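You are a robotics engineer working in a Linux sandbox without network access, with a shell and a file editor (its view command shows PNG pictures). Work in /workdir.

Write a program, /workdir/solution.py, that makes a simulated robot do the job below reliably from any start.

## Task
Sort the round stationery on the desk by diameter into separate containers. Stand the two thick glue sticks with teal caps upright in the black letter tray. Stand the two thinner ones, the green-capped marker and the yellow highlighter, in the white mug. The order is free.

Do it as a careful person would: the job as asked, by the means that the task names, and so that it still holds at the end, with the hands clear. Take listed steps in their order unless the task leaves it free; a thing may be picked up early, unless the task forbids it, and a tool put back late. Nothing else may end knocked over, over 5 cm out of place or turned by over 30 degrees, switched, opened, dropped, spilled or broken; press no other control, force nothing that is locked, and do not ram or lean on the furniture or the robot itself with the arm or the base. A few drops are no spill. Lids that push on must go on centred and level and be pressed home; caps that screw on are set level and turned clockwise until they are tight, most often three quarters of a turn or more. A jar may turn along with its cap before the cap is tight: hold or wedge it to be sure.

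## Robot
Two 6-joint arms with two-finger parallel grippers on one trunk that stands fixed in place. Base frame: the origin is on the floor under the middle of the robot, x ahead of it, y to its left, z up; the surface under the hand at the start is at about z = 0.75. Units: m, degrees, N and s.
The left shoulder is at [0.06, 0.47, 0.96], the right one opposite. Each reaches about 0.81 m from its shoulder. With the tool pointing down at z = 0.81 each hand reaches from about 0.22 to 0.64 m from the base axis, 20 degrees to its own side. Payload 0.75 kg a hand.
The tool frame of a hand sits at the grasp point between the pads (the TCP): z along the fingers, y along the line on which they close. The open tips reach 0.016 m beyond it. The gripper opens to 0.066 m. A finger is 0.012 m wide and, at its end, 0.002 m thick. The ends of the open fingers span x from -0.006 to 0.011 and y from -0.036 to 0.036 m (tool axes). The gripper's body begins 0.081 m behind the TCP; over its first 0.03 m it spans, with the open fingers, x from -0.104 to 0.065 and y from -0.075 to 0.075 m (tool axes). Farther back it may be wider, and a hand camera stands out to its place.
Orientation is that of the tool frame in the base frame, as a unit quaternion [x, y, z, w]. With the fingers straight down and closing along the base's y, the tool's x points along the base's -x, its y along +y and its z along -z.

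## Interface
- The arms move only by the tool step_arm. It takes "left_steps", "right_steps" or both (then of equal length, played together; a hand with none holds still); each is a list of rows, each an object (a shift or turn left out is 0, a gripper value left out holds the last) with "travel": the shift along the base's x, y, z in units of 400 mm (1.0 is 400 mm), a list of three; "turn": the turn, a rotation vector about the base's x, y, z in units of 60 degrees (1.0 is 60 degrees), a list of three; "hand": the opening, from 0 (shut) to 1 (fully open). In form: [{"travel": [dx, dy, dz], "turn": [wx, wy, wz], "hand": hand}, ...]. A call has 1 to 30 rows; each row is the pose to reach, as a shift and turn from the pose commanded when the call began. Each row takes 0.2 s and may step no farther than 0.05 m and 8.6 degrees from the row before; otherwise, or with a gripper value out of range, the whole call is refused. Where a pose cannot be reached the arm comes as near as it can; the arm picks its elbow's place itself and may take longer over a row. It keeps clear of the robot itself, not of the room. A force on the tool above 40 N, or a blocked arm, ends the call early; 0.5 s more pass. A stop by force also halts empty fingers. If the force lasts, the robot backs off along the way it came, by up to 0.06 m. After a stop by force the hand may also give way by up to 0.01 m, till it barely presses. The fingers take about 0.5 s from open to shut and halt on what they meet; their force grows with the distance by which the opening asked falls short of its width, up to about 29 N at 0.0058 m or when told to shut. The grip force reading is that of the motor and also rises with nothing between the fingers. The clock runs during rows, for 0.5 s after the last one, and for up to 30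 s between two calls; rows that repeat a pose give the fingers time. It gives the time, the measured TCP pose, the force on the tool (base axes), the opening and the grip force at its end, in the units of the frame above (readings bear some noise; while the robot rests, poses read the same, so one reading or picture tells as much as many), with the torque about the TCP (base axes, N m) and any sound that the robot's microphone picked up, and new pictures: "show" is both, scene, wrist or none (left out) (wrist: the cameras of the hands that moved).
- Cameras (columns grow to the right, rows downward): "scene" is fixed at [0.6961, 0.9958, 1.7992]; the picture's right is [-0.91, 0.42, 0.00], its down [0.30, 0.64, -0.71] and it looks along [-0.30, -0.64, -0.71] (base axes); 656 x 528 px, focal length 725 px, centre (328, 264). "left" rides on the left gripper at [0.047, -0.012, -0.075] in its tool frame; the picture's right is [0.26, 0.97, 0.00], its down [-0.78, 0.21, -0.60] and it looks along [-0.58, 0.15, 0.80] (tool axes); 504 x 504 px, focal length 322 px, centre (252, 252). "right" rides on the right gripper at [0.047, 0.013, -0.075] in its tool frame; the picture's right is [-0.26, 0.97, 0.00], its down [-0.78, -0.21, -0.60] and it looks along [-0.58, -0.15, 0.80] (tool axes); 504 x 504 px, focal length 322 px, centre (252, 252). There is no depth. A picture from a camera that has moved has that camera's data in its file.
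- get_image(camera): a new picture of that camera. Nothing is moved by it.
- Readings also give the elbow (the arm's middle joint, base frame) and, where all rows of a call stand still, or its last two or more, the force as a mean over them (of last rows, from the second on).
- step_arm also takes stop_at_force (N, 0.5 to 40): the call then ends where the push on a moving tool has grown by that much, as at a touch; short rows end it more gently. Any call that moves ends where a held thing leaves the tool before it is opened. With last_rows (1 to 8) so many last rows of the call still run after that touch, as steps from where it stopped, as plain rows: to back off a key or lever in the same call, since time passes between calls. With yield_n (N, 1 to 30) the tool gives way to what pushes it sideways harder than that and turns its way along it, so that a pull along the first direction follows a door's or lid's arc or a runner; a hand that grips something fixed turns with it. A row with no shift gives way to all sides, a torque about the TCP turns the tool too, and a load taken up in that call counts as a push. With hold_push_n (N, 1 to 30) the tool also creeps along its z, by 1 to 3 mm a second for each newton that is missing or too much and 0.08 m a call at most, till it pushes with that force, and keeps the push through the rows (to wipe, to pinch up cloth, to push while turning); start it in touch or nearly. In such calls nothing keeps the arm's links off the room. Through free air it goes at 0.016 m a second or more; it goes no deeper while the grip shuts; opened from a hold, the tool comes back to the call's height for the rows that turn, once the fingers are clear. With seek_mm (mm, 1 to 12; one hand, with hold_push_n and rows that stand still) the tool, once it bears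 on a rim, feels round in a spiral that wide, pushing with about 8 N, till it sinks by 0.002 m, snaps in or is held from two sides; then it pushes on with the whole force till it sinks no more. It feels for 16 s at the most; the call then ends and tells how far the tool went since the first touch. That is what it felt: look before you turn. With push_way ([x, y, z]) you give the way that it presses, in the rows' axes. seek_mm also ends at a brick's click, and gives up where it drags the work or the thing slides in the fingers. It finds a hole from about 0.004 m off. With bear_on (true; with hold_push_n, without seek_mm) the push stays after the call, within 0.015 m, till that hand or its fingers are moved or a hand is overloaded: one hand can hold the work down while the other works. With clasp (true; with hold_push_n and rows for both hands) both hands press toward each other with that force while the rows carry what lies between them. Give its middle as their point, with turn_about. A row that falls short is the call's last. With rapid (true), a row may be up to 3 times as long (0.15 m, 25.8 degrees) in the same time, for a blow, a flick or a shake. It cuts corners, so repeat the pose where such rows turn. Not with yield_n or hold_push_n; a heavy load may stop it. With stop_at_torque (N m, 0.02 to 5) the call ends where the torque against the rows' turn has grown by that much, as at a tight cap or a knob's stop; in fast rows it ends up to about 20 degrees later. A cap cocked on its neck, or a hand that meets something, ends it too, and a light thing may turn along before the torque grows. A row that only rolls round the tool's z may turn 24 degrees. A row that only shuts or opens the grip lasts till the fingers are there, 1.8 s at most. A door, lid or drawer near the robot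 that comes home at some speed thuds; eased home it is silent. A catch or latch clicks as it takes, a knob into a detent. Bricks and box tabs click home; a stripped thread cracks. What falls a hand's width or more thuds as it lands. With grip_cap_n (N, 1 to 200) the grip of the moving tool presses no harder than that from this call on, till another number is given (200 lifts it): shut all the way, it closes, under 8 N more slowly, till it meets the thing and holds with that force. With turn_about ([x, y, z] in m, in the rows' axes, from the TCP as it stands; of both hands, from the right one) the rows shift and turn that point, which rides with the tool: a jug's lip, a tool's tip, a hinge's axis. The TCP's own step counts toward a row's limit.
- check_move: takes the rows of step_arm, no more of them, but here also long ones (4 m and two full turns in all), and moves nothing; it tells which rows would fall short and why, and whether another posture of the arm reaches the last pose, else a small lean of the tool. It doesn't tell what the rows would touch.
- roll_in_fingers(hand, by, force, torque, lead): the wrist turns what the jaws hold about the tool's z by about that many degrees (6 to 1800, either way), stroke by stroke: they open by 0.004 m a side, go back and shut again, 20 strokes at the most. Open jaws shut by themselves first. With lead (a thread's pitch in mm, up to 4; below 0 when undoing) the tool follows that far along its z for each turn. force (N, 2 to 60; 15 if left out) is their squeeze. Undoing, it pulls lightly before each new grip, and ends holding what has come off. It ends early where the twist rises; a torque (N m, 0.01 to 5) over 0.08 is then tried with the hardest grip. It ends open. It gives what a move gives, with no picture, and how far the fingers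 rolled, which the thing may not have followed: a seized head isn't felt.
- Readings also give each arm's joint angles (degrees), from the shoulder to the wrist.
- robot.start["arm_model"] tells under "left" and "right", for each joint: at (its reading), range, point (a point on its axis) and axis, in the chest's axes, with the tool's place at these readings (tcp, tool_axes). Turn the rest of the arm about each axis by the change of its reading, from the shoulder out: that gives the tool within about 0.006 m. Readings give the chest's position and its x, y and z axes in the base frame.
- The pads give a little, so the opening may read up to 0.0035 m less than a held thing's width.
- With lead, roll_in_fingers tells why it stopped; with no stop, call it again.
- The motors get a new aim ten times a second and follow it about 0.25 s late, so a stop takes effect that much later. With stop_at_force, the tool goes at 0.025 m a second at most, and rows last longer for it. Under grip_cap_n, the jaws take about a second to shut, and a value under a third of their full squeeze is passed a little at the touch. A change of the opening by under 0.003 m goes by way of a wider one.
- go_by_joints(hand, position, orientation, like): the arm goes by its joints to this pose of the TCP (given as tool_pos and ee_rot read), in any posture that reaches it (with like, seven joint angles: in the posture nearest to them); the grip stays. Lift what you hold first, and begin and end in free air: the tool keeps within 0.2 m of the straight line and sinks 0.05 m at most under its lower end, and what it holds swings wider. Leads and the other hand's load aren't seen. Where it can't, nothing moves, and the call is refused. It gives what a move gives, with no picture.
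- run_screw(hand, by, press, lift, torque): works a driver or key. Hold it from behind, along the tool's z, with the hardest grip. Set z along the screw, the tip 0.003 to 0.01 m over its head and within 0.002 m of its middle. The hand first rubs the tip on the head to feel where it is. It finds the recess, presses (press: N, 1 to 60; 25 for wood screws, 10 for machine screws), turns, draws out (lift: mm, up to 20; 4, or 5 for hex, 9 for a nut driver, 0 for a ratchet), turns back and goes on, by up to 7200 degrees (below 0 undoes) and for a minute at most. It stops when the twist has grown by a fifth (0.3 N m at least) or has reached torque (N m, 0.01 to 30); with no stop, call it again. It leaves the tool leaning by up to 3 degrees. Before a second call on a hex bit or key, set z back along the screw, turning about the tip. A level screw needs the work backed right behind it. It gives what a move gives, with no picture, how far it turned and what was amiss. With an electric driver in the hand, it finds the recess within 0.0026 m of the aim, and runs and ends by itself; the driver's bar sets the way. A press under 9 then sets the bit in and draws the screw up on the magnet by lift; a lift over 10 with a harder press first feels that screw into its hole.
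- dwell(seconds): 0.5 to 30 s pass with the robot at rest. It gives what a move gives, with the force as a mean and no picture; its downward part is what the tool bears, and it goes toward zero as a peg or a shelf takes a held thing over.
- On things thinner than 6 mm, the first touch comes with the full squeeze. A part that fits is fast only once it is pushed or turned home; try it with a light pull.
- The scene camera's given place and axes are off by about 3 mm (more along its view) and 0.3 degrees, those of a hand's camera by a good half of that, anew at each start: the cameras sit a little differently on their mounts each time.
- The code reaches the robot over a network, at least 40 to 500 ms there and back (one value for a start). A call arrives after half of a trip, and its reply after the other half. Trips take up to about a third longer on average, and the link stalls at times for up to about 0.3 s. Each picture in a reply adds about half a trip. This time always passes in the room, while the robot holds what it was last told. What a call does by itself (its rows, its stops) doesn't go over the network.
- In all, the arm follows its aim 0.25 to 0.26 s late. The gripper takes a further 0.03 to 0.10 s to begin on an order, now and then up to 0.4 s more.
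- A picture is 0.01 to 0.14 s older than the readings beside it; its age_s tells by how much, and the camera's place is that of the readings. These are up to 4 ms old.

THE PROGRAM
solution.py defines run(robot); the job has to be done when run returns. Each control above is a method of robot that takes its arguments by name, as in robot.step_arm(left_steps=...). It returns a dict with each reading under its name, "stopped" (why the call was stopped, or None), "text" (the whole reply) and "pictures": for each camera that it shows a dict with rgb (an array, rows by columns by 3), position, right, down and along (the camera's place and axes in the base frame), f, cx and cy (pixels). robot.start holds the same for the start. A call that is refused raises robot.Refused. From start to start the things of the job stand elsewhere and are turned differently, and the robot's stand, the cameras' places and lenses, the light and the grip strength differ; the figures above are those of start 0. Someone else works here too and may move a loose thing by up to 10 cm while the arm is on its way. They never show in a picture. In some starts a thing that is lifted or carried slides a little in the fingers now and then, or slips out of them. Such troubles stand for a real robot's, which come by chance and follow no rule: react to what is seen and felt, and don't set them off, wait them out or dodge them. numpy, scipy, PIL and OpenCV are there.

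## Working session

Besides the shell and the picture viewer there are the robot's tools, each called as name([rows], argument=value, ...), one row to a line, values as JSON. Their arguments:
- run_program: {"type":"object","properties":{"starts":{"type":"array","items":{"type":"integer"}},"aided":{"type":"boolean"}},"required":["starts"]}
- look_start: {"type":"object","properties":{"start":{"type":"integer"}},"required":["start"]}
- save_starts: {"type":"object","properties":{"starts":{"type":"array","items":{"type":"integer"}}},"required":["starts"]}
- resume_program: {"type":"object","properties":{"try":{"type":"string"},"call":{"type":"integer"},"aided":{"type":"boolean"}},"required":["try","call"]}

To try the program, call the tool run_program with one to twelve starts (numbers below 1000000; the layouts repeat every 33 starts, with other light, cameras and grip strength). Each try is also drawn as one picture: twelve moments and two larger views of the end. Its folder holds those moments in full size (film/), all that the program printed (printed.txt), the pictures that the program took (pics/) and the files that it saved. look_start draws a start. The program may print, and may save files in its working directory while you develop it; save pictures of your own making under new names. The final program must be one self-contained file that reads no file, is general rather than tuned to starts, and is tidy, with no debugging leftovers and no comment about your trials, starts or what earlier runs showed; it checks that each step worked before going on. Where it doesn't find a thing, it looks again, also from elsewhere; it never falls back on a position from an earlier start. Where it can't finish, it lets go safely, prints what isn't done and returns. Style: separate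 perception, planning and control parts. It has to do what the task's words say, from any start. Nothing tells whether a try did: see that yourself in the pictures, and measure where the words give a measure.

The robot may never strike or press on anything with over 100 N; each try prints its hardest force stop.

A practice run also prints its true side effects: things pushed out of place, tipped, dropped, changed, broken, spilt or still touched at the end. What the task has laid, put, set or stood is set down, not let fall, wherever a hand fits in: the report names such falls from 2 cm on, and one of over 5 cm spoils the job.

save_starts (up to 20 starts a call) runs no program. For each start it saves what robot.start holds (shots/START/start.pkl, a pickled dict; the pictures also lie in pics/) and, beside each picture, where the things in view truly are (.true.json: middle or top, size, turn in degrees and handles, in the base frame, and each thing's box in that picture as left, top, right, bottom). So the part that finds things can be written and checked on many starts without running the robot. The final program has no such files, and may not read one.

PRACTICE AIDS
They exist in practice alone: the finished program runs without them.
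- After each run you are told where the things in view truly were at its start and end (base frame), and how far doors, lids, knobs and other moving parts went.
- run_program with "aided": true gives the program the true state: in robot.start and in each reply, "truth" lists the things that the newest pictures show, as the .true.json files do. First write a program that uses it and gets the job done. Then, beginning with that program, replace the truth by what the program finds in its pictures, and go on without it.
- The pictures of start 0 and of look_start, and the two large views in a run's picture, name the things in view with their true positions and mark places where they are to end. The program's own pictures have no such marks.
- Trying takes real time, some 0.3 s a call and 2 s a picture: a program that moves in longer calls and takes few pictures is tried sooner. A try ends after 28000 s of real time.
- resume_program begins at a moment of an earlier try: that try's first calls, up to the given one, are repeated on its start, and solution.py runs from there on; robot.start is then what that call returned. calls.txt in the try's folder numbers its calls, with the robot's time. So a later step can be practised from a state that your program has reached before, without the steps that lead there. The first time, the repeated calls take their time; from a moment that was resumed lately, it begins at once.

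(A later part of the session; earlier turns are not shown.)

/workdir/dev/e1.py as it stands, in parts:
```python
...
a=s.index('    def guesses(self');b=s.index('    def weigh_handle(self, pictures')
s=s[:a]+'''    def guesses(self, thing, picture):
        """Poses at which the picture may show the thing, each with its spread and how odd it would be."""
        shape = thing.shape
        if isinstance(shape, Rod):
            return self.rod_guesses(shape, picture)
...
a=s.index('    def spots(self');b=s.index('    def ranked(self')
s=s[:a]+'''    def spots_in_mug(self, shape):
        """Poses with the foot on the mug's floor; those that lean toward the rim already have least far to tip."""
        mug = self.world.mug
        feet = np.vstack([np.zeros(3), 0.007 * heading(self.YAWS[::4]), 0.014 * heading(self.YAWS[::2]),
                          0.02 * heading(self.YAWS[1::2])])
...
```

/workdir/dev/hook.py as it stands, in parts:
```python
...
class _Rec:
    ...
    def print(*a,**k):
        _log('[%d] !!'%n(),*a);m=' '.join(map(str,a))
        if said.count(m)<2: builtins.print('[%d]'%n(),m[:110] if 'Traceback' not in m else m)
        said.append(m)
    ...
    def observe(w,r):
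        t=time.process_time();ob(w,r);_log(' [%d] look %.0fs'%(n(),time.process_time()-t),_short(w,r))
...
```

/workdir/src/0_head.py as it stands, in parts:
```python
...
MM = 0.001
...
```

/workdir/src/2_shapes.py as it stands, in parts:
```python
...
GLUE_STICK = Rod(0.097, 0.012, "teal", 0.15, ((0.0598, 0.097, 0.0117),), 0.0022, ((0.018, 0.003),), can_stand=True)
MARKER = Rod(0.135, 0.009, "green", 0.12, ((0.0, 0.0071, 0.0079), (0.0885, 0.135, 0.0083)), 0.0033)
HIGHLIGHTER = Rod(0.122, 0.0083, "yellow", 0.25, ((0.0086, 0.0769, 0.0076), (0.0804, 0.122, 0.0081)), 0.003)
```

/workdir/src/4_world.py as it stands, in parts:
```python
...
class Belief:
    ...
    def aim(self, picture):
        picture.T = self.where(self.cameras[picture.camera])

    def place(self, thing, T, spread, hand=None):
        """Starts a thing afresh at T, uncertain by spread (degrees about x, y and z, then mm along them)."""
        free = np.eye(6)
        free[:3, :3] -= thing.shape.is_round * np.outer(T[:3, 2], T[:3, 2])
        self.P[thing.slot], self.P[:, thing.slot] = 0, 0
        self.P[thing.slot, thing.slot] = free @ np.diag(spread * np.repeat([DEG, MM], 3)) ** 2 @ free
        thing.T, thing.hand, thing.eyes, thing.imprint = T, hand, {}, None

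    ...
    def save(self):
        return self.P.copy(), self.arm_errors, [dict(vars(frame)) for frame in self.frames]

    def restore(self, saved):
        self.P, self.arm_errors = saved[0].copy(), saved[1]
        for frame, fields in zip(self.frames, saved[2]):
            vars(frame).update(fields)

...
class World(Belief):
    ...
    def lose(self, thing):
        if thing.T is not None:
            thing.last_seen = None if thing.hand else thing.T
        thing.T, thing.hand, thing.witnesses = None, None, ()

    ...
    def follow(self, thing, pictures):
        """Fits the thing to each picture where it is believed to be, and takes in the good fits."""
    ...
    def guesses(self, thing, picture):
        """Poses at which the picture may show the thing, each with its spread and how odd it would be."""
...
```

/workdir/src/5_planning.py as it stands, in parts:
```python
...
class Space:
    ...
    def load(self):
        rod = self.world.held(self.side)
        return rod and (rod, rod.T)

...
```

View /tmp/o.png

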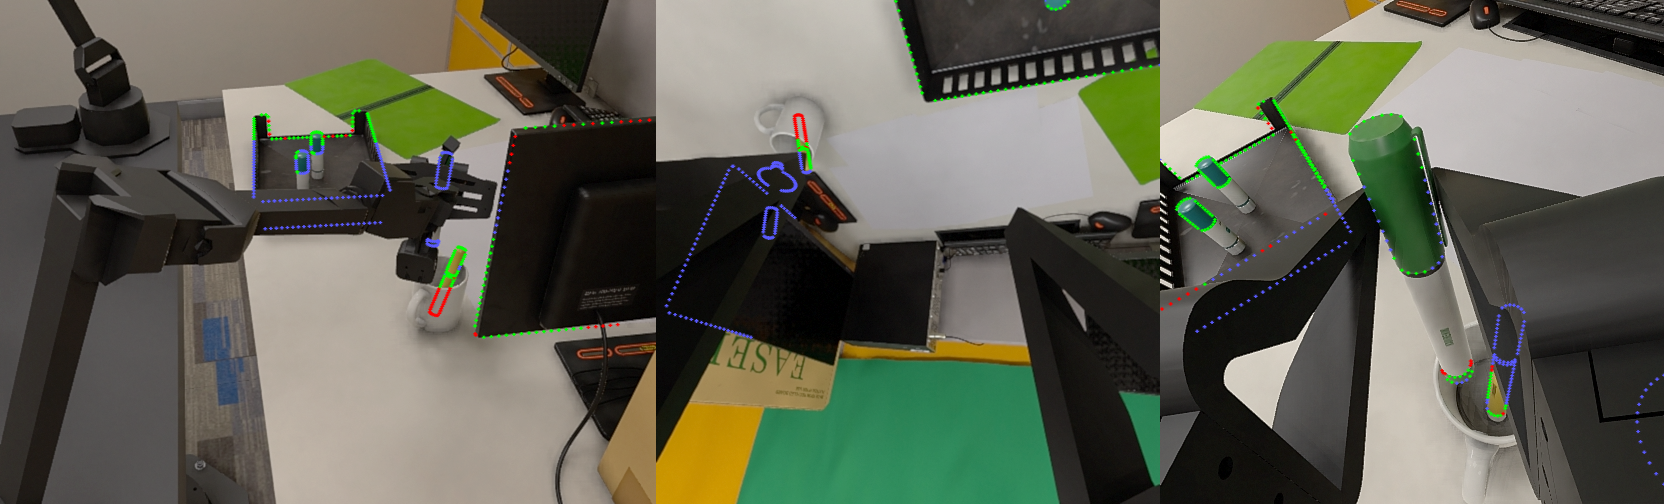

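```bash
cd /workdir/dev; cat > /tmp/t3.py <<'E'
import sys;sys.path.insert(0,'/workdir/dev')
from rebuild import *
keep=pickle.load(open('/tmp/keep124.pkl','rb'))
def fix(w):
    w.marker.shape,w.highlighter.shape=MARKER,HIGHLIGHTER
    for s in w.sticks: s.shape=GLUE_STICK
    return w
for k in (112,114):
    w=fix(copy.deepcopy(keep[k][0]));r=keep[k][1];got={}
    rv=w.revise
    w.revise=lambda t,p:(got.update(p=p),rv(t,p))
    w.observe(r);P=got['p'];w.lose(w.mug);before=w.save()
    for pic in P:
        w.restore(before);w.aim(pic)
        for T,spread,odd in w.guesses(w.mug,pic):
            w.restore(before);w.place(w.mug,T,spread)
            m=w.follow(w.mug,[pic]);wit=w.mug.witnesses
            m+=w.follow(w.mug,[p for p in P if p is not pic])
            print(k,pic.camera,(w.mug.T[:2,3]/MM).round(),wit,[(x.picture.camera[0],x.shown,x.missed,round(x.share,2)) for x in m],'merit %.0f'%sum(x.shown-2.5*.75*x.missed for x in m))
E
python3 /tmp/t3.py; sed -n 90,135p ../src/2_shapes.py; python3 - <<'E'
t=[l.split() for l in open('/workdir/runs/027_start124/calls.txt')]
print(' '.join('%s%s:%.1f'%(b[0],b[3][0] if b[3][0]=='g' else '',float(b[1])-float(a[1])) for a,b in zip(t[94:],t[95:])))
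E
```

```text
112 scene [562. -80.] () [('s', 0, 6, 0), ('l', 23, 6, 0.48), ('r', 15, 1, 0.31)] merit 14
112 scene [450.  20.] () [('s', 0, 5, 0), ('l', 15, 14, 0.31), ('r', 9, 5, 0.19)] merit -21
112 scene [628.   3.] () [('s', 12, 21, 0.25), ('l', 26, 2, 0.54), ('r', 8, 39, 0.17)] merit -70
112 scene [224. -76.] ('scene',) [('s', 20, 0, 0.42), ('l', 0, 0, 0), ('r', 0, 0, 0)] merit 20
112 scene [545. 425.] () [('s', 28, 20, 0.58), ('l', 12, 36, 0.25), ('r', 17, 31, 0.35)] merit -106
112 left [557. -69.] ('left',) [('l', 26, 2, 0.54), ('s', 0, 0, 0), ('r', 11, 6, 0.23)] merit 22
112 left [ 500. -205.] () [('l', 0, 10, 0), ('s', 0, 20, 0), ('r', 0, 0, 0)] merit -56
112 left [542. 430.] () [('l', 9, 9, 0.19), ('s', 29, 19, 0.6), ('r', 17, 31, 0.35)] merit -56
112 left [505. 215.] () [('l', 16, 32, 0.33), ('s', 11, 37, 0.23), ('r', 23, 25, 0.48)] merit -126
112 left [ 480. -355.] () [('l', 7, 0, 0.15), ('s', 0, 48, 0), ('r', 0, 0, 0)] merit -83
112 right [500. -15.] () [('r', 11, 12, 0.23), ('s', 0, 0, 0), ('l', 27, 2, 0.56)] merit 12
112 right [531.  -9.] () [('r', 5, 15, 0.1), ('s', 0, 0, 0), ('l', 28, 1, 0.58)] merit 3
112 right [610. 195.] () [('r', 15, 33, 0.31), ('s', 10, 38, 0.21), ('l', 6, 18, 0.12)] merit -136
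112 right [510. 295.] () [('r', 19, 26, 0.4), ('s', 10, 38, 0.21), ('l', 15, 33, 0.31)] merit -138
112 right [510. 225.] () [('r', 22, 26, 0.46), ('s', 15, 33, 0.31), ('l', 13, 35, 0.27)] merit -126
114 scene [563. -78.] ('scene',) [('s', 23, 0, 0.48), ('l', 32, 1, 0.67), ('r', 18, 1, 0.38)] merit 69
114 scene [634.  -4.] () [('s', 7, 20, 0.15), ('l', 32, 1, 0.67), ('r', 0, 7, 0)] merit -14
114 scene [530. -71.] () [('s', 9, 11, 0.19), ('l', 33, 0, 0.69), ('r', 7, 29, 0.15)] merit -26
114 scene [545. 427.] ('scene',) [('s', 30, 18, 0.62), ('l', 12, 36, 0.25), ('r', 11, 37, 0.23)] merit -118
114 scene [475. 410.] () [('s', 17, 27, 0.35), ('l', 11, 18, 0.23), ('r', 15, 33, 0.31)] merit -103
114 left [562. -78.] ('left',) [('l', 32, 1, 0.67), ('s', 23, 0, 0.48), ('r', 18, 1, 0.38)] merit 69
114 left [525. 475.] () [('l', 13, 35, 0.27), ('s', 15, 33, 0.31), ('r', 12, 36, 0.25)] merit -155
114 left [505. 215.] () [('l', 15, 33, 0.31), ('s', 0, 1, 0), ('r', 6, 36, 0.12)] merit -110
114 left [540. 320.] () [('l', 12, 36, 0.25), ('s', 13, 26, 0.27), ('r', 14, 34, 0.29)] merit -141
114 left [ 515. -126.] ('left',) [('l', 31, 1, 0.65), ('s', 12, 36, 0.25), ('r', 6, 14, 0.12)] merit -47
114 right [562. -78.] ('right',) [('r', 18, 1, 0.38), ('s', 22, 0, 0.46), ('l', 32, 1, 0.67)] merit 68
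114 right [500. 395.] () [('r', 16, 32, 0.33), ('s', 17, 27, 0.35), ('l', 15, 33, 0.31)] merit -124
114 right [604.  19.] () [('r', 0, 2, 0), ('s', 0, 0, 0), ('l', 33, 1, 0.69)] merit 27
114 right [400. 200.] () [('r', 12, 16, 0.25), ('s', 0, 0, 0), ('l', 7, 41, 0.15)] merit -88
114 right [650. 220.] () [('r', 0, 0, 0), ('s', 9, 0, 0.19), ('l', 11, 12, 0.23)] merit -2
        """Middles and radii of balls that fill it from end to end."""
        z = np.linspace(-1, 1, 12) * (self.length / 2 - self.radius)
        return z[:, None] * UP, np.full(12, self.radius)


class Mug:
    """Origin in the middle of its foot. The handle may be at any of the yaws that pictures have not ruled out."""
    channel, contrast, slack, clean, is_round, focus = "light", 0.06, 0.4 * MM, 0.75, True, 0.09
    radius, inner, height, floor = 0.0395, 0.035, 0.0955, 0.010
    YAWS = np.arange(0, 360, 5) * DEG
    HANDLE = np.array([(47, 81), (52, 82), (57, 81), (61, 79), (65, 76), (68, 71), (71, 65), (72, 58), (72, 52),
                       (71, 46), (69, 40), (66, 35), (62, 30), (58, 25), (54, 22), (50, 19), (46, 17)]) * MM

    def __init__(self):
        self.weigh_handle(np.zeros(len(self.YAWS)))

    def weigh_handle(self, evidence):
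        self.evidence = evidence
        possible = self.YAWS[evidence > evidence.max() - 8]
        self.to_handle = np.arccos(np.cos(self.YAWS[:, None] - possible).max(1))

    def distance(self, points):
        radial, yaw = np.hypot(points[..., 0], points[..., 1]), np.arctan2(points[..., 1], points[..., 0])
        aside = np.interp(yaw, self.YAWS, self.to_handle, period=2 * np.pi)
        beside = np.stack([radial * np.cos(aside), radial * np.sin(aside), points[..., 2]], -1)
        return np.min([tube_distance(points, self.inner, self.radius, 0, self.height),
                       tube_distance(points, -1, self.radius, 0, self.floor),
                       box_distance(beside, (0.05, 0, 0.025), (0.068, 0, 0.077)) - 0.010], 0)

    def outline(self, eye):
        return ring_marks(0.038, 0.0952, np.arange(0, 360, 7.5) * DEG, width=0.0035)

    def rests(self):
        return [pose()]

    def leans(self, rod):
        """Poses of a rod that stands in the mug and leans on its rim."""
        poses = []
        for yaw in np.arange(0, 360, 15) * DEG:
            for foot in np.array([-1, -0.3, 0.4]) * (self.inner - rod.radius):
                lean = np.arctan2(self.inner - rod.radius - foot, self.height - self.floor)
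                R = turn(2, yaw) @ turn(1, lean)
                middle = foot * heading(yaw) + (self.floor + rod.radius * np.sin(lean)) * UP + R[:, 2] * rod.length / 2
                poses += [pose(R, middle), pose(R @ turn(1, np.pi), middle)]
        return poses

96:0.8 97:5.0 98:0.9 99:6.0 100:4.8 101:0.9 102:3.8 103:0.9 104:6.1 105:0.9 106:18.8 107:1.1 108:6.8 109:2.3 110:3.3 111:0.9 112:9.7 113:10.8 114g:1.8 115:0.9 116:2.7 117g:1.9 118:1.0 119g:3.7 120:1.2 121:2.8 122:0.9 123:4.3 124:0.9 125:0.9 126:3.0 127:0.9 128:2.7 129:3.5 130:0.9 131g:3.4 132:1.3 133:0.9 134:1.9 135g:1.3 136:0.9 137g:2.0 138:1.1
```

```bash
cd /workdir && md5sum solution.py old/solution_final_026.py && wc -l solution.py src/*.py && cat src/4_world.py
```

```text
38ac0370985ba769488c323158f06d2f  solution.py
38ac0370985ba769488c323158f06d2f  old/solution_final_026.py
  1851 solution.py
    25 src/0_head.py
   152 src/1_geometry.py
   187 src/2_shapes.py
   336 src/3_pictures.py
   392 src/4_world.py
   343 src/5_planning.py
   147 src/6_control.py
   269 src/7_job.py
  3702 total


# ---------------------------------------------------------------- perception: where everything is

def about(origin, pivot):
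    """Matrix that restates a twist about origin as one about pivot."""
    A = np.eye(6)
    A[3:, :3] = np.cross(np.eye(3), pivot - origin).T
    return A


class Frame:
    """A pose to be estimated: in the base frame, or in the tool frame of the hand that carries it."""

    def __init__(self, slot, T=None, hand=None):
        self.slot, self.T, self.hand = slice(slot, slot + 6), T, hand


class Thing(Frame):
    def __init__(self, slot, name, shape):
        super().__init__(slot)
        self.name, self.shape = name, shape
        self.witnesses = ()     # the cameras that confirmed it at the last look
        self.eyes = {}          # for each camera: from where its picture was last used
        self.imprint = None     # while it is held: how it looks from the hand
        self.last_seen = None   # while it is lost: where it last stood

    @property
    def is_settled(self):
        """Whether two cameras have agreed on its place."""
        return self.T is not None and len(self.eyes) > 1


class Belief:
    """Kalman filter over the arms' joint offsets, the cameras' mounts and the poses of the things."""

    ARM_ERROR = np.r_[np.array([1.0, 0.3, 0.3, 2.8, 2.0, 2.8]) * DEG, [3.5 * MM] * 3]
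    ARM_DRIFT = np.r_[np.array([0.05, 0.05, 0.05, 0.15, 0.15, 0.15]) * DEG, [0.5 * MM] * 3]
    HAND_CAMERA, SCENE_CAMERA = np.repeat([0.2 * DEG, 1.5 * MM], 3), np.repeat([0.35 * DEG, 4 * MM], 3)

    def __init__(self, start, shapes):
        self.chains = {side: Chain(side, start["arm_model"][side], start["chest position"]) for side in SIDES}
        self.joints, self.told, self.openings, self.squeezes, self.forces = {}, {}, {}, {}, {}
        self.arm_slots = {"left": slice(0, 9), "right": slice(9, 18)}
        self.arm_errors = np.zeros(18)
        self.things = [Thing(36 + 6 * k, name, shape) for k, (name, shape) in enumerate(shapes)]
        self.P = np.diag(np.r_[self.ARM_ERROR, self.ARM_ERROR, self.HAND_CAMERA, self.HAND_CAMERA,
                               self.SCENE_CAMERA, np.zeros(6 * len(shapes))] ** 2)
        self.read(start)
        self.cameras = {side: Frame(18 + 6 * k, inv(self.told[side]) @ told_pose(start["pictures"][side]), side)
                        for k, side in enumerate(SIDES)}
        self.cameras["scene"] = Frame(30, told_pose(start["pictures"]["scene"]))
        self.frames = list(self.cameras.values()) + self.things

    def read(self, reply):
        """Takes in the readings. An arm's errors drift a little as it moves."""
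        for side, slot in self.arm_slots.items():
            joints = np.radians(np.delete(reply[side + "_joint angles"], 2))
            self.P[slot, slot] += np.diag(self.ARM_DRIFT ** 2) * abs(joints - self.joints.get(side, joints)).max()
            self.joints[side], self.openings[side] = joints, reply[side + "_width"]
            self.squeezes[side], self.forces[side] = reply[side + "_grasp_force"], reply[side + "_contact_force"]
            self.told[side] = pose(Rotation.from_quat(reply[side + "_ee_rot"]).as_matrix(), reply[side + "_tool_pos"])

    def offsets(self, side):
        return self.arm_errors[self.arm_slots[side]][:6]

    def shift(self, side):
        return self.arm_errors[self.arm_slots[side]][6:]

    def posture(self, side):
        return self.joints[side] + self.offsets(side)

    def tool(self, side):
        """The tool's true pose."""
        true, read = self.chains[side].tool([self.posture(side), self.joints[side]])
        return shifted(true, self.shift(side)) @ inv(read) @ self.told[side]

    def where(self, frame):
        return self.tool(frame.hand) @ frame.T if frame.hand else frame.T

    def slopes(self, frame, pivot):
        """The frame's twist about pivot for a unit change of each state."""
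        J, tool = np.zeros((6, len(self.P))), np.eye(4)
        if frame.hand:
            tool = self.tool(frame.hand)
            joints = self.chains[frame.hand].jacobian(self.posture(frame.hand))
            J[:, self.arm_slots[frame.hand]] = np.hstack([about(tool[:3, 3], pivot) @ joints, np.eye(6)[:, 3:]])
        J[:, frame.slot] = about((tool @ frame.T)[:3, 3], pivot) @ np.kron(np.eye(2), tool[:3, :3])
        return J

    def seen_by(self, camera, thing):
        """Slopes of the thing's pose, as that camera sees it."""
        pivot = self.where(thing)[:3, 3]
        return self.slopes(thing, pivot) - self.slopes(self.cameras[camera], pivot)

    def aim(self, picture):
        picture.T = self.where(self.cameras[picture.camera])

    def place(self, thing, T, spread, hand=None):
        """Starts a thing afresh at T, uncertain by spread (degrees about x, y and z, then mm along them)."""
        free = np.eye(6)
        free[:3, :3] -= thing.shape.is_round * np.outer(T[:3, 2], T[:3, 2])
        self.P[thing.slot], self.P[:, thing.slot] = 0, 0
        self.P[thing.slot, thing.slot] = free @ np.diag(spread * np.repeat([DEG, MM], 3)) ** 2 @ free
        thing.T, thing.hand, thing.eyes, thing.imprint = T, hand, {}, None

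    def equations(self, picture, thing, match):
        """A match as six equations for the states: their slopes, their misses and the misses' inverse covariance."""
        T = self.where(thing)
        slopes, misses = match.equations(T, T[:3, 3])
        basis, slopes = np.linalg.qr(slopes)
        A = slopes @ self.seen_by(picture.camera, thing)
        return A, basis.T @ misses, inv(A @ self.P @ A.T + np.eye(len(A)))

    def surprise(self, picture, thing, match):
        """How far a match is from what was expected (chi squared)."""
        _, misses, weights = self.equations(picture, thing, match)
        return misses @ weights @ misses

    def fuse(self, picture, thing, match):
        """Corrects all states by one match."""
        total = np.zeros(len(self.P))
        for _ in range(3):
            A, misses, weights = self.equations(picture, thing, match)
            gain = self.P @ A.T @ weights
            step = gain @ (misses + A @ total) - total
            total += step
            self.arm_errors = self.arm_errors + step[:18]
            for frame in self.frames:
                if frame.T is not None:
                    frame.T = twisted(frame.T, step[frame.slot])
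            self.aim(picture)
        self.P = self.P - gain @ A @ self.P
        self.P = (self.P + self.P.T) / 2

    def save(self):
        return self.P.copy(), self.arm_errors, [dict(vars(frame)) for frame in self.frames]

    def restore(self, saved):
        self.P, self.arm_errors = saved[0].copy(), saved[1]
        for frame, fields in zip(self.frames, saved[2]):
            vars(frame).update(fields)

    def distance(self, points, without=()):
        """Distance from points to the nearest known thing."""
        gaps = [thing.shape.distance(carry(inv(self.where(thing)), points))
                for thing in self.things if thing.T is not None and thing not in without]
        return np.min(gaps, 0) if gaps else np.ones(points.shape[:-1])

    def arm_balls(self, side):
        middles, radii = self.chains[side].balls(self.posture(side), self.openings[side])
        return middles + self.shift(side), radii


class World(Belief):
    """Keeps the belief in line with the pictures, and finds things anew that are not where they were."""

    AREA = np.array([[0.17, -0.62], [0.80, 0.68]])
    LEAST_SQUEEZE = 8.0
    # Spreads (degrees, mm) of a thing that rests on a level surface, that leans on something, that is held.
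    RESTING, LOOSE, GRIPPED = (0.3, 0.3, 6, 8, 8, 0.4), (9, 9, 9, 7, 7, 6), (1, 1.5, 1, 1.5, 1, 1.5)

    def __init__(self, start):
        super().__init__(start, [("mug", Mug()), ("marker", MARKER), ("highlighter", HIGHLIGHTER),
                                 ("first glue stick", GLUE_STICK), ("second glue stick", GLUE_STICK),
                                 ("letter tray", Tray()), ("monitor", Monitor())])
        self.mug, self.marker, self.highlighter, *self.sticks, self.tray, self.monitor = self.things
        self.rng = np.random.default_rng(0)
        self.handle_weighed_at = np.zeros(3)

    def held(self, side):
        return next((thing for thing in self.things if thing.hand == side), None)

    def is_gripping(self, rod, side):
        """Whether the fingers squeeze something that is thick enough to be the rod."""
        return self.openings[side] > rod.shape.radius and self.squeezes[side] > self.LEAST_SQUEEZE

    def grasp(self, rod, side):
        """Notes that the pads have closed on the rod, which centres it between them."""
        T = inv(self.tool(side)) @ rod.T
        self.place(rod, pose(turn(1, np.arctan2(T[0, 2], T[2, 2])), T[:3, 3] * (1, 0, 1)), self.GRIPPED, side)

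    def release(self, rod):
        """Notes that the rod was let go: it comes to rest upright or flat, or else leans on something."""
        T = self.where(rod)
        rest = max(rod.shape.rests(), key=lambda rest: rest[:3, 2] @ T[:3, 2])
        rest = shifted(rest, (T[0, 3], T[1, 3], self.level(T[:3, 3])))
        rests = rest[:3, 2] @ T[:3, 2] > 0.99 and abs(rest[2, 3] - T[2, 3]) < 0.006
        self.place(rod, *((rest, self.RESTING) if rests else (T, self.LOOSE)))
        rod.witnesses = ()

    def lose(self, thing):
        if thing.T is not None:
            thing.last_seen = None if thing.hand else thing.T
        thing.T, thing.hand, thing.witnesses = None, None, ()

    def obstacles(self):
        """The poses of the things that no hand holds. One that is lost may yet be where it last stood."""
        places = {thing: thing.last_seen if thing.T is None else thing.T for thing in self.things if not thing.hand}
        return {thing: T for thing, T in places.items() if T is not None}

    def home(self, rod):
        return self.tray if rod in self.sticks else self.mug

    def is_home(self, rod):
        """Whether the rod stands in its container."""
        home = self.home(rod)
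        if rod.T is None or home.T is None or rod.hand:
            return False
        T = inv(home.T) @ rod.T
        foot = T[:3, 3] - np.sign(T[2, 2]) * T[:3, 2] * rod.shape.length / 2
        if home is self.tray:
            return T[2, 2] > np.cos(8 * DEG) and foot[2] < 0.012 and np.all(abs(foot[:2]) < home.shape.half - 0.01)
        return abs(T[2, 2]) > np.cos(45 * DEG) and foot[2] < 0.04 and norm(foot[:2]) < home.shape.radius

    def observe(self, reply):
        """Takes in a reply's readings and pictures."""
        self.read(reply)
        shown = reply["pictures"]
        pictures = [Picture(camera, shown[camera]) for camera in ("scene", *SIDES) if camera in shown]
        for picture in pictures:
            self.aim(picture)
            side = picture.camera
            picture.blank_robot([self.arm_balls(arm) for arm in SIDES if arm != side],
                                (self.told[side], self.openings[side]) if side in SIDES else None)
            if side in SIDES:
                self.align(picture)
        for thing in sorted(self.things, key=lambda thing: not thing.hand):
            (self.track if thing.hand else self.revise)(thing, pictures)
        self.weigh_handle(pictures)

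    def align(self, picture):
        """Corrects what is known of an arm by fitting all known things at once to its hand's picture.

        If they do not show where they should, it tries again as if nothing were known of that arm."""
        things = [thing for thing in self.things if thing.T is not None and thing.shape.is_round and not thing.hand]
        outlines = [Outline(picture, thing.shape, thing.T, self.hiding(thing)) for thing in things]
        in_view = [(thing, outline) for thing, outline in zip(things, outlines) if outline.measure(1)[2].sum() >= 20]
        slot, pivot = self.arm_slots[picture.camera], picture.T[:3, 3]
        J = self.slopes(self.cameras[picture.camera], pivot)
        for doubt in (0, 1) if len(in_view) > 1 else ():
            P = self.P.copy()
            P[slot, slot] += doubt * np.diag(self.ARM_ERROR ** 2)
            twist = best_twist([outline for _, outline in in_view], pivot, 1.5 * J @ P @ J.T, self.rng)
            matches = [(thing, Match(picture, thing.shape, twisted(thing.T, about(pivot, thing.T[:3, 3]) @ twist),
                                     np.diag(np.repeat([DEG, 3 * MM], 3) ** 2), self.hiding(thing), self.rng))
                       for thing, _ in in_view]
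            good = [(thing, match) for thing, match in matches if match.shown >= 18 and match.quality >= 0.8]
            if len(good) > 1:
                self.P = P
                for thing, match in good:
                    if self.surprise(picture, thing, match) < 40:
                        self.take_in(picture, thing, match)
                return

    def take_in(self, picture, thing, match):
        """Fuses a match, unless that camera has shown the thing from the same place before."""
        eye = inv(self.where(thing)) @ picture.T[:, 3]
        if norm(eye - thing.eyes.get(picture.camera, 0)) > 0.02:
            self.fuse(picture, thing, match)
            thing.eyes = {**thing.eyes, picture.camera: inv(self.where(thing)) @ picture.T[:, 3]}

    def hiding(self, thing):
        """A test of which points the other things hide from an eye."""
        others = [(one.shape, inv(self.where(one))) for one in self.things if one is not thing and one.T is not None]
        return occlusion(lambda points: np.min(
            [np.ones(len(points))] + [shape.distance(carry(T, points)) for shape, T in others], 0))

    def follow(self, thing, pictures):
        """Fits the thing to each picture where it is believed to be, and takes in the good fits."""
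        matches, hidden = [], self.hiding(thing)
        thing.witnesses = ()
        for picture in pictures:
            self.aim(picture)
            T, J = self.where(thing), self.seen_by(picture.camera, thing)
            floor = np.repeat([0.1 * DEG, 0.6 * thing.shape.slack + 0.3 * MM], 3)
            match = Match(picture, thing.shape, T, J @ self.P @ J.T + np.diag(floor ** 2), hidden, self.rng)
            matches.append(match)
            if match.shown >= 15 and match.quality >= 0.8 * thing.shape.clean:
                thing.witnesses += (picture.camera,)
                self.take_in(picture, thing, match)
        return matches

    def track(self, rod, pictures):
        """Follows a held rod, which may have slid in the fingers."""
        picture = next(picture for picture in pictures if picture.camera == rod.hand)
        self.aim(picture)
        slide = rod.imprint and rod.imprint.slide(picture, self.hiding(rod), self.rng)
        if slide:
            motion, covariance = slide
            self.place(rod, motion @ rod.T, self.GRIPPED, rod.hand)
            slopes = about(Imprint.PADS, rod.T[:3, 3])[:, [1, 3, 5]]
            self.P[rod.slot, rod.slot] += slopes @ covariance @ slopes.T
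        self.follow(rod, pictures)
        rod.imprint = rod.imprint or Imprint(picture, rod.shape, rod.T, self.cameras[rod.hand].T)

    def revise(self, thing, pictures):
        """Follows the thing; where the pictures are in doubt about it, weighs other places against this one."""
        clean = thing.shape.clean

        def merit(matches):
            return sum(m.shown - 2.5 * clean * m.missed for m in matches)

        def is_clean(matches):
            return thing.witnesses and sum((1 - clean) * m.shown - clean * m.missed for m in matches) >= 0

        before, is_settled = self.save(), thing.is_settled
        best, to_beat = before, 0
        if thing.T is not None:
            matches = self.follow(thing, pictures)
            is_denied = any(m.missed >= 10 and m.quality < 0.6 * clean for m in matches)
            if is_clean(matches) or thing is self.monitor or is_settled and not is_denied:
                return
            if not thing.witnesses and any(m.missed >= 10 and m.quality < 0.45 * clean for m in matches):
                self.lose(thing)
            best, to_beat = self.save(), max(merit(matches), 0) + (20 if is_settled and thing.witnesses else 5)
        for picture in pictures:
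            self.restore(before)
            self.aim(picture)
            for T, spread, oddness in self.guesses(thing, picture):
                self.restore(before)
                self.place(thing, T, spread)
                matches = self.follow(thing, [picture])
                if not thing.witnesses or matches[0].share < 0.15 or self.is_twin(thing, picture):
                    continue
                matches += self.follow(thing, [one for one in pictures if one is not picture])
                thing.witnesses += (picture.camera,)
                share = sum(m.share for m in matches if m.picture.camera in thing.witnesses)
                if share >= 0.3 and merit(matches) - oddness > to_beat:
                    best, to_beat = self.save(), merit(matches) - oddness + 2
                    if is_clean(matches) and len(thing.witnesses) > 1 and thing.shape.is_round and not oddness:
                        return
        self.restore(best)

    def is_twin(self, thing, picture):
        """Whether the picture has the thing's cap where that of another of its kind is known to be."""
        def to_cap(one):
            return (self.where(one) @ (0, 0, 0.03, 1) - picture.T[:, 3])[:3]
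        return any(norm(np.cross(to_cap(twin), unit(to_cap(thing)))) < 0.018 for twin in self.things
                   if twin is not thing and twin.shape is thing.shape and twin.T is not None)

    def level(self, point):
        """Height of the surface under a point."""
        inside = self.tray.T is not None and np.all(abs(inv(self.tray.T) @ np.r_[point, 1])[:2] < self.tray.shape.half)
        return DESK + inside * self.tray.shape.floor

    def guesses(self, thing, picture):
        """Poses at which the picture may show the thing, each with its spread and how odd it would be."""
        shape = thing.shape
        if isinstance(shape, Rod):
            return self.rod_guesses(shape, picture)
        tiles = np.mgrid[0.3:0.7:0.15, -0.45:0.65:0.15, DESK:1:1].reshape(3, -1).T
        anchors = [shifted(rest, tile) for tile in tiles for rest in shape.rests()]
        anchors = sweep(picture, shape, anchors, 0.075, 0.005 if shape.is_round else 0.0125, 5)
        if not shape.is_round:
            yaws = pose(turn(2, np.linspace(-3, 3, 5) * DEG))
            anchors = [fine for T in anchors for fine in sweep(picture, shape, T @ yaws, 0.04, 0.004, 2)]
        return [(T, self.RESTING, 0) for T in anchors]

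    def rod_guesses(self, shape, picture):
        """Guesses that put a rod's coloured part on a patch of that colour, or the rod into the mug."""
        anchors, eye = [], picture.T[:3, 3]
        parts = [(start + end - shape.length) / 2 for start, end, _ in shape.bands if end - start > 0.02]
        for pixel, area in colour_spots(picture, shape):
            ray = picture.rays(pixel)
            depth = (DESK + 0.04 - eye[2]) / min(ray[2], -1e-6)
            spot, size = eye + depth * ray, area * (depth / picture.f) ** 2
            if np.all((spot[:2] > self.AREA[0]) & (spot[:2] < self.AREA[1])) and 1e-4 < size < 0.01:
                for rest in shifted(np.array(shape.rests()), self.level(spot) * UP):
                    for part in carry(rest, np.outer(parts, UP)):
                        anchors.append(shifted(rest, eye + ray * (part[2] - eye[2]) / ray[2] - part))
        standing = sweep(picture, shape, [T for T in anchors if T[2, 2] > 0.5], 0.018, 0.003, 3)
        flat = sweep(picture, shape, [T for T in anchors if T[2, 2] < 0.5], 0.018, 0.003, 4)
        leaning = [] if self.mug.T is None or not anchors else sweep(
            picture, shape, [self.mug.T @ T for T in self.mug.shape.leans(shape)], 0.003, 0.003, 3)
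        return ([(T, self.RESTING, 0) for T in standing] + [(T, self.RESTING, 14 * shape.can_stand) for T in flat]
                + [(T, self.LOOSE, 8) for T in leaning] + [(T, self.LOOSE, 28) for T in flat[:2]])

    def weigh_handle(self, pictures):
        """Gathers what the pictures tell of the way that the mug's handle points."""
        if self.mug.T is None:
            return
        mug, foot = self.mug.shape, self.mug.T[:3, 3]
        evidence = mug.evidence * (norm(foot - self.handle_weighed_at) < 0.012)
        hidden = occlusion(lambda points: np.minimum(self.distance(points, [self.mug]),
                                                     tube_distance(points - foot, -1, mug.radius, 0, mug.height)))
        for picture in pictures:
            if picture.camera in self.mug.witnesses:
                self.aim(picture)
                evidence = evidence + handle_evidence(picture, mug, self.mug.T, hidden)
        mug.weigh_handle(evidence)
        self.handle_weighed_at = foot
```

```bash
cd /workdir && cat src/7_job.py
```

```text
# ---------------------------------------------------------------- the job

class Job:
    """Takes the rods to their containers one by one: the standing ones first, as they are in the way."""

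    ROUNDS = 40
    LEEWAY = 4 * MM     # by how much a move may cut into the margins where there is no other
    SEARCH_POINTS = [(0.42, -0.05), (0.40, -0.35), (0.42, 0.30), (0.60, 0.05), (0.30, 0.10), (0.55, -0.30)]

    def __init__(self, robot):
        self.start, self.world = robot.start, World(robot.start)
        self.planner, self.body = Planner(self.world), Body(robot, self.world)
        self.arms = self.body.arms
        self.rods = [*self.world.sticks, self.world.highlighter, self.world.marker]
        self.attempts = {rod: 0 for rod in self.rods}
        self.vain_searches = {thing: 0 for thing in self.world.things}
        self.is_surveyed = False

    # Looking

    def look(self):
        self.world.observe(self.body.take_pictures())

    def look_from_elsewhere(self, thing, hands, is_enough, views=3):
        """Takes a free hand's camera to other views of a thing, or over the desk, till is_enough() holds."""
        tried, points = [], [np.array([x, y, DESK + 0.04]) for x, y in self.SEARCH_POINTS]
        if thing.last_seen is not None:
            points.insert(0, thing.last_seen[:3, 3] + thing.shape.focus * UP)
        while not is_enough() and (points if thing.T is None else views):
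            if thing.T is None:
                point = points.pop(0)
            else:
                point, views = self.world.where(thing)[:3, 3] + thing.shape.focus * UP, views - 1
            for side in sorted(hands, key=lambda side: norm(self.world.chains[side].shoulder - point)):
                route, eye = self.planner.plan_view(side, point, tried)
                if route:
                    tried.append(eye)
                    self.arms[side].set_opening(FULL_OPENING)
                    self.arms[side].travel(route)
                    self.look()
                    break

    def make_sure_of(self, thing):
        """Sees to it that two cameras have placed the thing and that it is in sight now."""
        self.look_from_elsewhere(thing, SIDES, lambda: thing.is_settled and thing.witnesses)
        if thing.T is None:
            self.vain_searches[thing] += 1
            raise Setback(f"the {thing.name} is not to be seen")

    def survey(self):
        """Looks over the desk from close to the robot, till the monitor that stands in the arms' way is placed."""
        for step, posture in enumerate((Planner.LOOKOUT, *Planner.GLANCES)):
            for side in SIDES:
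                self.park(side, posture)
            self.world.lose(self.world.monitor)
            self.look()
            if step and self.world.monitor.T is not None:
                self.is_surveyed = True
                return
        raise Setback("the monitor is not to be seen")

    # Moving

    def check_load(self, side):
        """Raises a setback if the fingers no longer squeeze the rod that they should hold."""
        rod = self.world.held(side)
        if rod and not self.world.is_gripping(rod, side):
            self.world.lose(rod)
            raise Setback(f"the {rod.name} slipped out of the hand")

    def withdraw(self, side, without=None):
        """Brings a hand, and what it holds, straight up above all loose things."""
        space, posture, opening = Space(self.world, side), self.world.posture(side), self.world.openings[side]
        tool = space.tool(posture)
        ways = space.ways_out(tool, opening, space.load(), True)
        rod = self.world.held(side)
        if rod and self.world.mug.T is not None and norm((self.world.where(rod) - self.world.mug.T)[:2, 3]) < 0.035:
            axis = self.world.where(rod)[:3, 2]
            if abs(axis[2]) > 0.8:
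                ways.insert(0, axis * ways[0][2] / axis[2])
        if ways[0][2] > 0.008:
            way = space.way_out(posture, tool, ways, opening, space.load(), without)[0]
            if way is None:
                raise Setback(f"the {side} hand has no way up")
            self.arms[side].glide(shifted(tool, way), 0.01, 1)

    def park(self, side, posture=Planner.LOOKOUT):
        """Takes an empty hand out of the way. Returns whether it had to move."""
        world = self.world
        if world.held(side) or abs(world.posture(side) - posture).max() < 6 * DEG:
            return False
        route = Space(world, side).route(world.posture(side), posture, FULL_OPENING, None, self.planner.rng)
        if not route:
            raise Setback(f"the {side} arm has no way back")
        self.arms[side].travel(route)
        self.arms[side].set_opening(FULL_OPENING)
        return True

    def approach(self, move):
        """Takes the hand in to the goal in stages, and checks before each that all is still as planned."""
        world, arm, rod, anchor = self.world, self.arms[move.side], move.rod, move.anchor
        planned, is_setting = anchor.T, bool(rod.hand)

        def has_moved():
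            if anchor.T is None:
                return True
            change = twist_between(planned, anchor.T)
            return norm(change[3:]) > 0.012 + 5 * anchor.shape.slack or norm(change[:3]) > 12 * DEG

        self.planner.shunned.append(move)
        arm.travel(move.route)
        near = unit(move.way_out) * min(0.025 if is_setting else 0.045, norm(move.way_out))
        for stage, short in enumerate((near, 0 * near, 0 * near)):
            self.look()
            self.check_load(move.side)
            if stage == 0 and anchor is not world.monitor:
                self.look_from_elsewhere(anchor, [other(move.side)], lambda: anchor.witnesses or has_moved(), 2)
            if has_moved():
                self.planner.shunned.pop()
                raise Setback(f"the {anchor.name} is not where it was")
            goal = anchor.T @ move.goal @ (inv(rod.T) if is_setting else np.eye(4))
            if stage == 2 and arm.is_at(goal, 0.003):
                break
            space, posture = Space(world, move.side, move.leeway), world.posture(move.side)
            for start, end in ((shifted(goal, short), goal), (space.tool(posture), shifted(goal, short))):
                line = space.line(posture, start, end)
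                if line is None or space.gap(line[1:], world.openings[move.side], space.load(), rod).min() < -0.003:
                    raise Setback(f"the way in with the {rod.name} is not free")
            if stage == 0:
                arm.glide(shifted(goal, short), 0.012, 3)
            else:
                arm.glide(goal, 0.005, 3 - stage, may_touch=True)

    def pick_up(self, move):
        """Grasps a rod and lifts it; the fingers have to squeeze it at an opening that matches its width."""
        world, arm, rod = self.world, self.arms[move.side], move.rod
        self.park(other(move.side))
        arm.set_opening(move.opening)
        self.approach(move)
        width = 2 * rod.shape.radius
        try:
            arm.set_opening(width + 0.006, width, 0, 0)
            if not world.is_gripping(rod, move.side) or abs(world.openings[move.side] - width + 0.002) > 0.004:
                raise Setback(f"the fingers did not close on the {rod.name}")
        except Setback:
            arm.set_opening(move.opening)
            raise
        self.planner.shunned.clear()
        world.grasp(rod, move.side)
        self.look()
        self.withdraw(move.side)
        self.look()
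        self.check_load(move.side)

    def set_down(self, side):
        """Sets what a hand holds into its container or, where that cannot be reached, on the desk."""
        world, rod = self.world, self.world.held(side)
        home = world.home(rod)
        self.look_from_elsewhere(home, [other(side)], lambda: home.is_settled, 2)
        self.park(other(side))
        plans = (self.planner.plan_setting(side, into, leeway)
                 for into in [home] * (home.T is not None) + [None] for leeway in (0, self.LEEWAY))
        move = next(filter(None, plans), None)
        if not move:
            raise Setback(f"there is no way to set the {rod.name} down")
        self.approach(move)
        self.planner.shunned.clear()
        self.let_go(side, move.opening)
        self.look()

    def let_go(self, side, opening):
        """Opens the fingers gently and takes the hand up."""
        rod = self.world.held(side)
        self.world.release(rod)
        self.arms[side].set_opening(2 * rod.shape.radius, rod.shape.radius + opening / 2, opening)
        self.withdraw(side, rod)

    def recover(self):
        """After a setback: brings the hands clear and looks afresh."""
        for step in (self.check_load, self.withdraw):
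            for side in SIDES:
                try:
                    step(side)
                except Setback as setback:
                    print(setback)
        self.look()

    def give_up(self):
        """Lowers whatever is still held onto what lies under it, lets go and takes the hands away."""
        for side in SIDES:
            try:
                if self.world.held(side):
                    space = Space(self.world, side)
                    self.arms[side].glide(space.lowered(self.world.posture(side)), 0.008, 1, may_touch=True)
                    self.let_go(side, self.world.openings[side] + 0.015)
                self.park(side)
            except Setback as setback:
                print(setback)

    # Deciding

    def waiting(self):
        return [rod for rod in self.rods if not self.world.is_home(rod)]

    def fetch(self, rod):
        """Picks a rod up so that it can go into its container or, failing that, to a better place on the desk."""
        home = self.world.home(rod)
        self.attempts[rod] += 1
        self.make_sure_of(home)
        self.make_sure_of(rod)
        if home.T is None or self.world.is_home(rod):
            return
        choices = [(into, leeway) for leeway in (0, self.LEEWAY) for into in (home, None)]
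        if self.attempts[rod] > 2:
            choices.sort(key=lambda choice: choice[0] is None)
        move = next(filter(None, (self.planner.plan_grasp(rod, *choice) for choice in choices)), None)
        if not move:
            raise Setback(f"there is no way to grasp the {rod.name}")
        self.pick_up(move)

    def next_step(self):
        """Does the next thing that needs doing. Returns whether all is seen to be done, with the hands clear."""
        world = self.world
        if not self.is_surveyed:
            self.survey()
        for side in SIDES:
            if world.held(side):
                self.set_down(side)
                return False
        if not self.waiting() or any(thing.T is None for thing in world.things):
            if sum(self.park(side) for side in SIDES):
                self.look()
        for thing in world.things:
            if thing.T is None and self.vain_searches[thing] < 2:
                self.make_sure_of(thing)
        if self.waiting():
            self.fetch(min(self.waiting(), key=lambda rod: self.attempts[rod] // 3))
            return False
        for rod in self.rods:
            self.make_sure_of(rod)
        for side in SIDES:
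            self.park(side)
        return not self.waiting()

    def sort(self):
        self.world.observe({**self.start, "pictures": {"scene": self.start["pictures"]["scene"]}})
        self.world.lose(self.world.tray)    # one camera alone cannot tell its ends apart
        trouble = None
        for _ in range(self.ROUNDS):
            try:
                if trouble:
                    self.recover()
                if self.next_step():
                    print("Done: the glue sticks stand in the letter tray and the pens in the mug.")
                    return
                trouble = None
            except Setback as setback:
                if str(setback) != trouble:
                    print(setback)
                trouble = str(setback)
        self.give_up()
        undone = [f"standing the {rod.name} in the {self.world.home(rod).name}" for rod in self.waiting()]
        print("Not done:", ", ".join(undone) or "the last check of the result")


def run(robot):
    Job(robot).sort()
```

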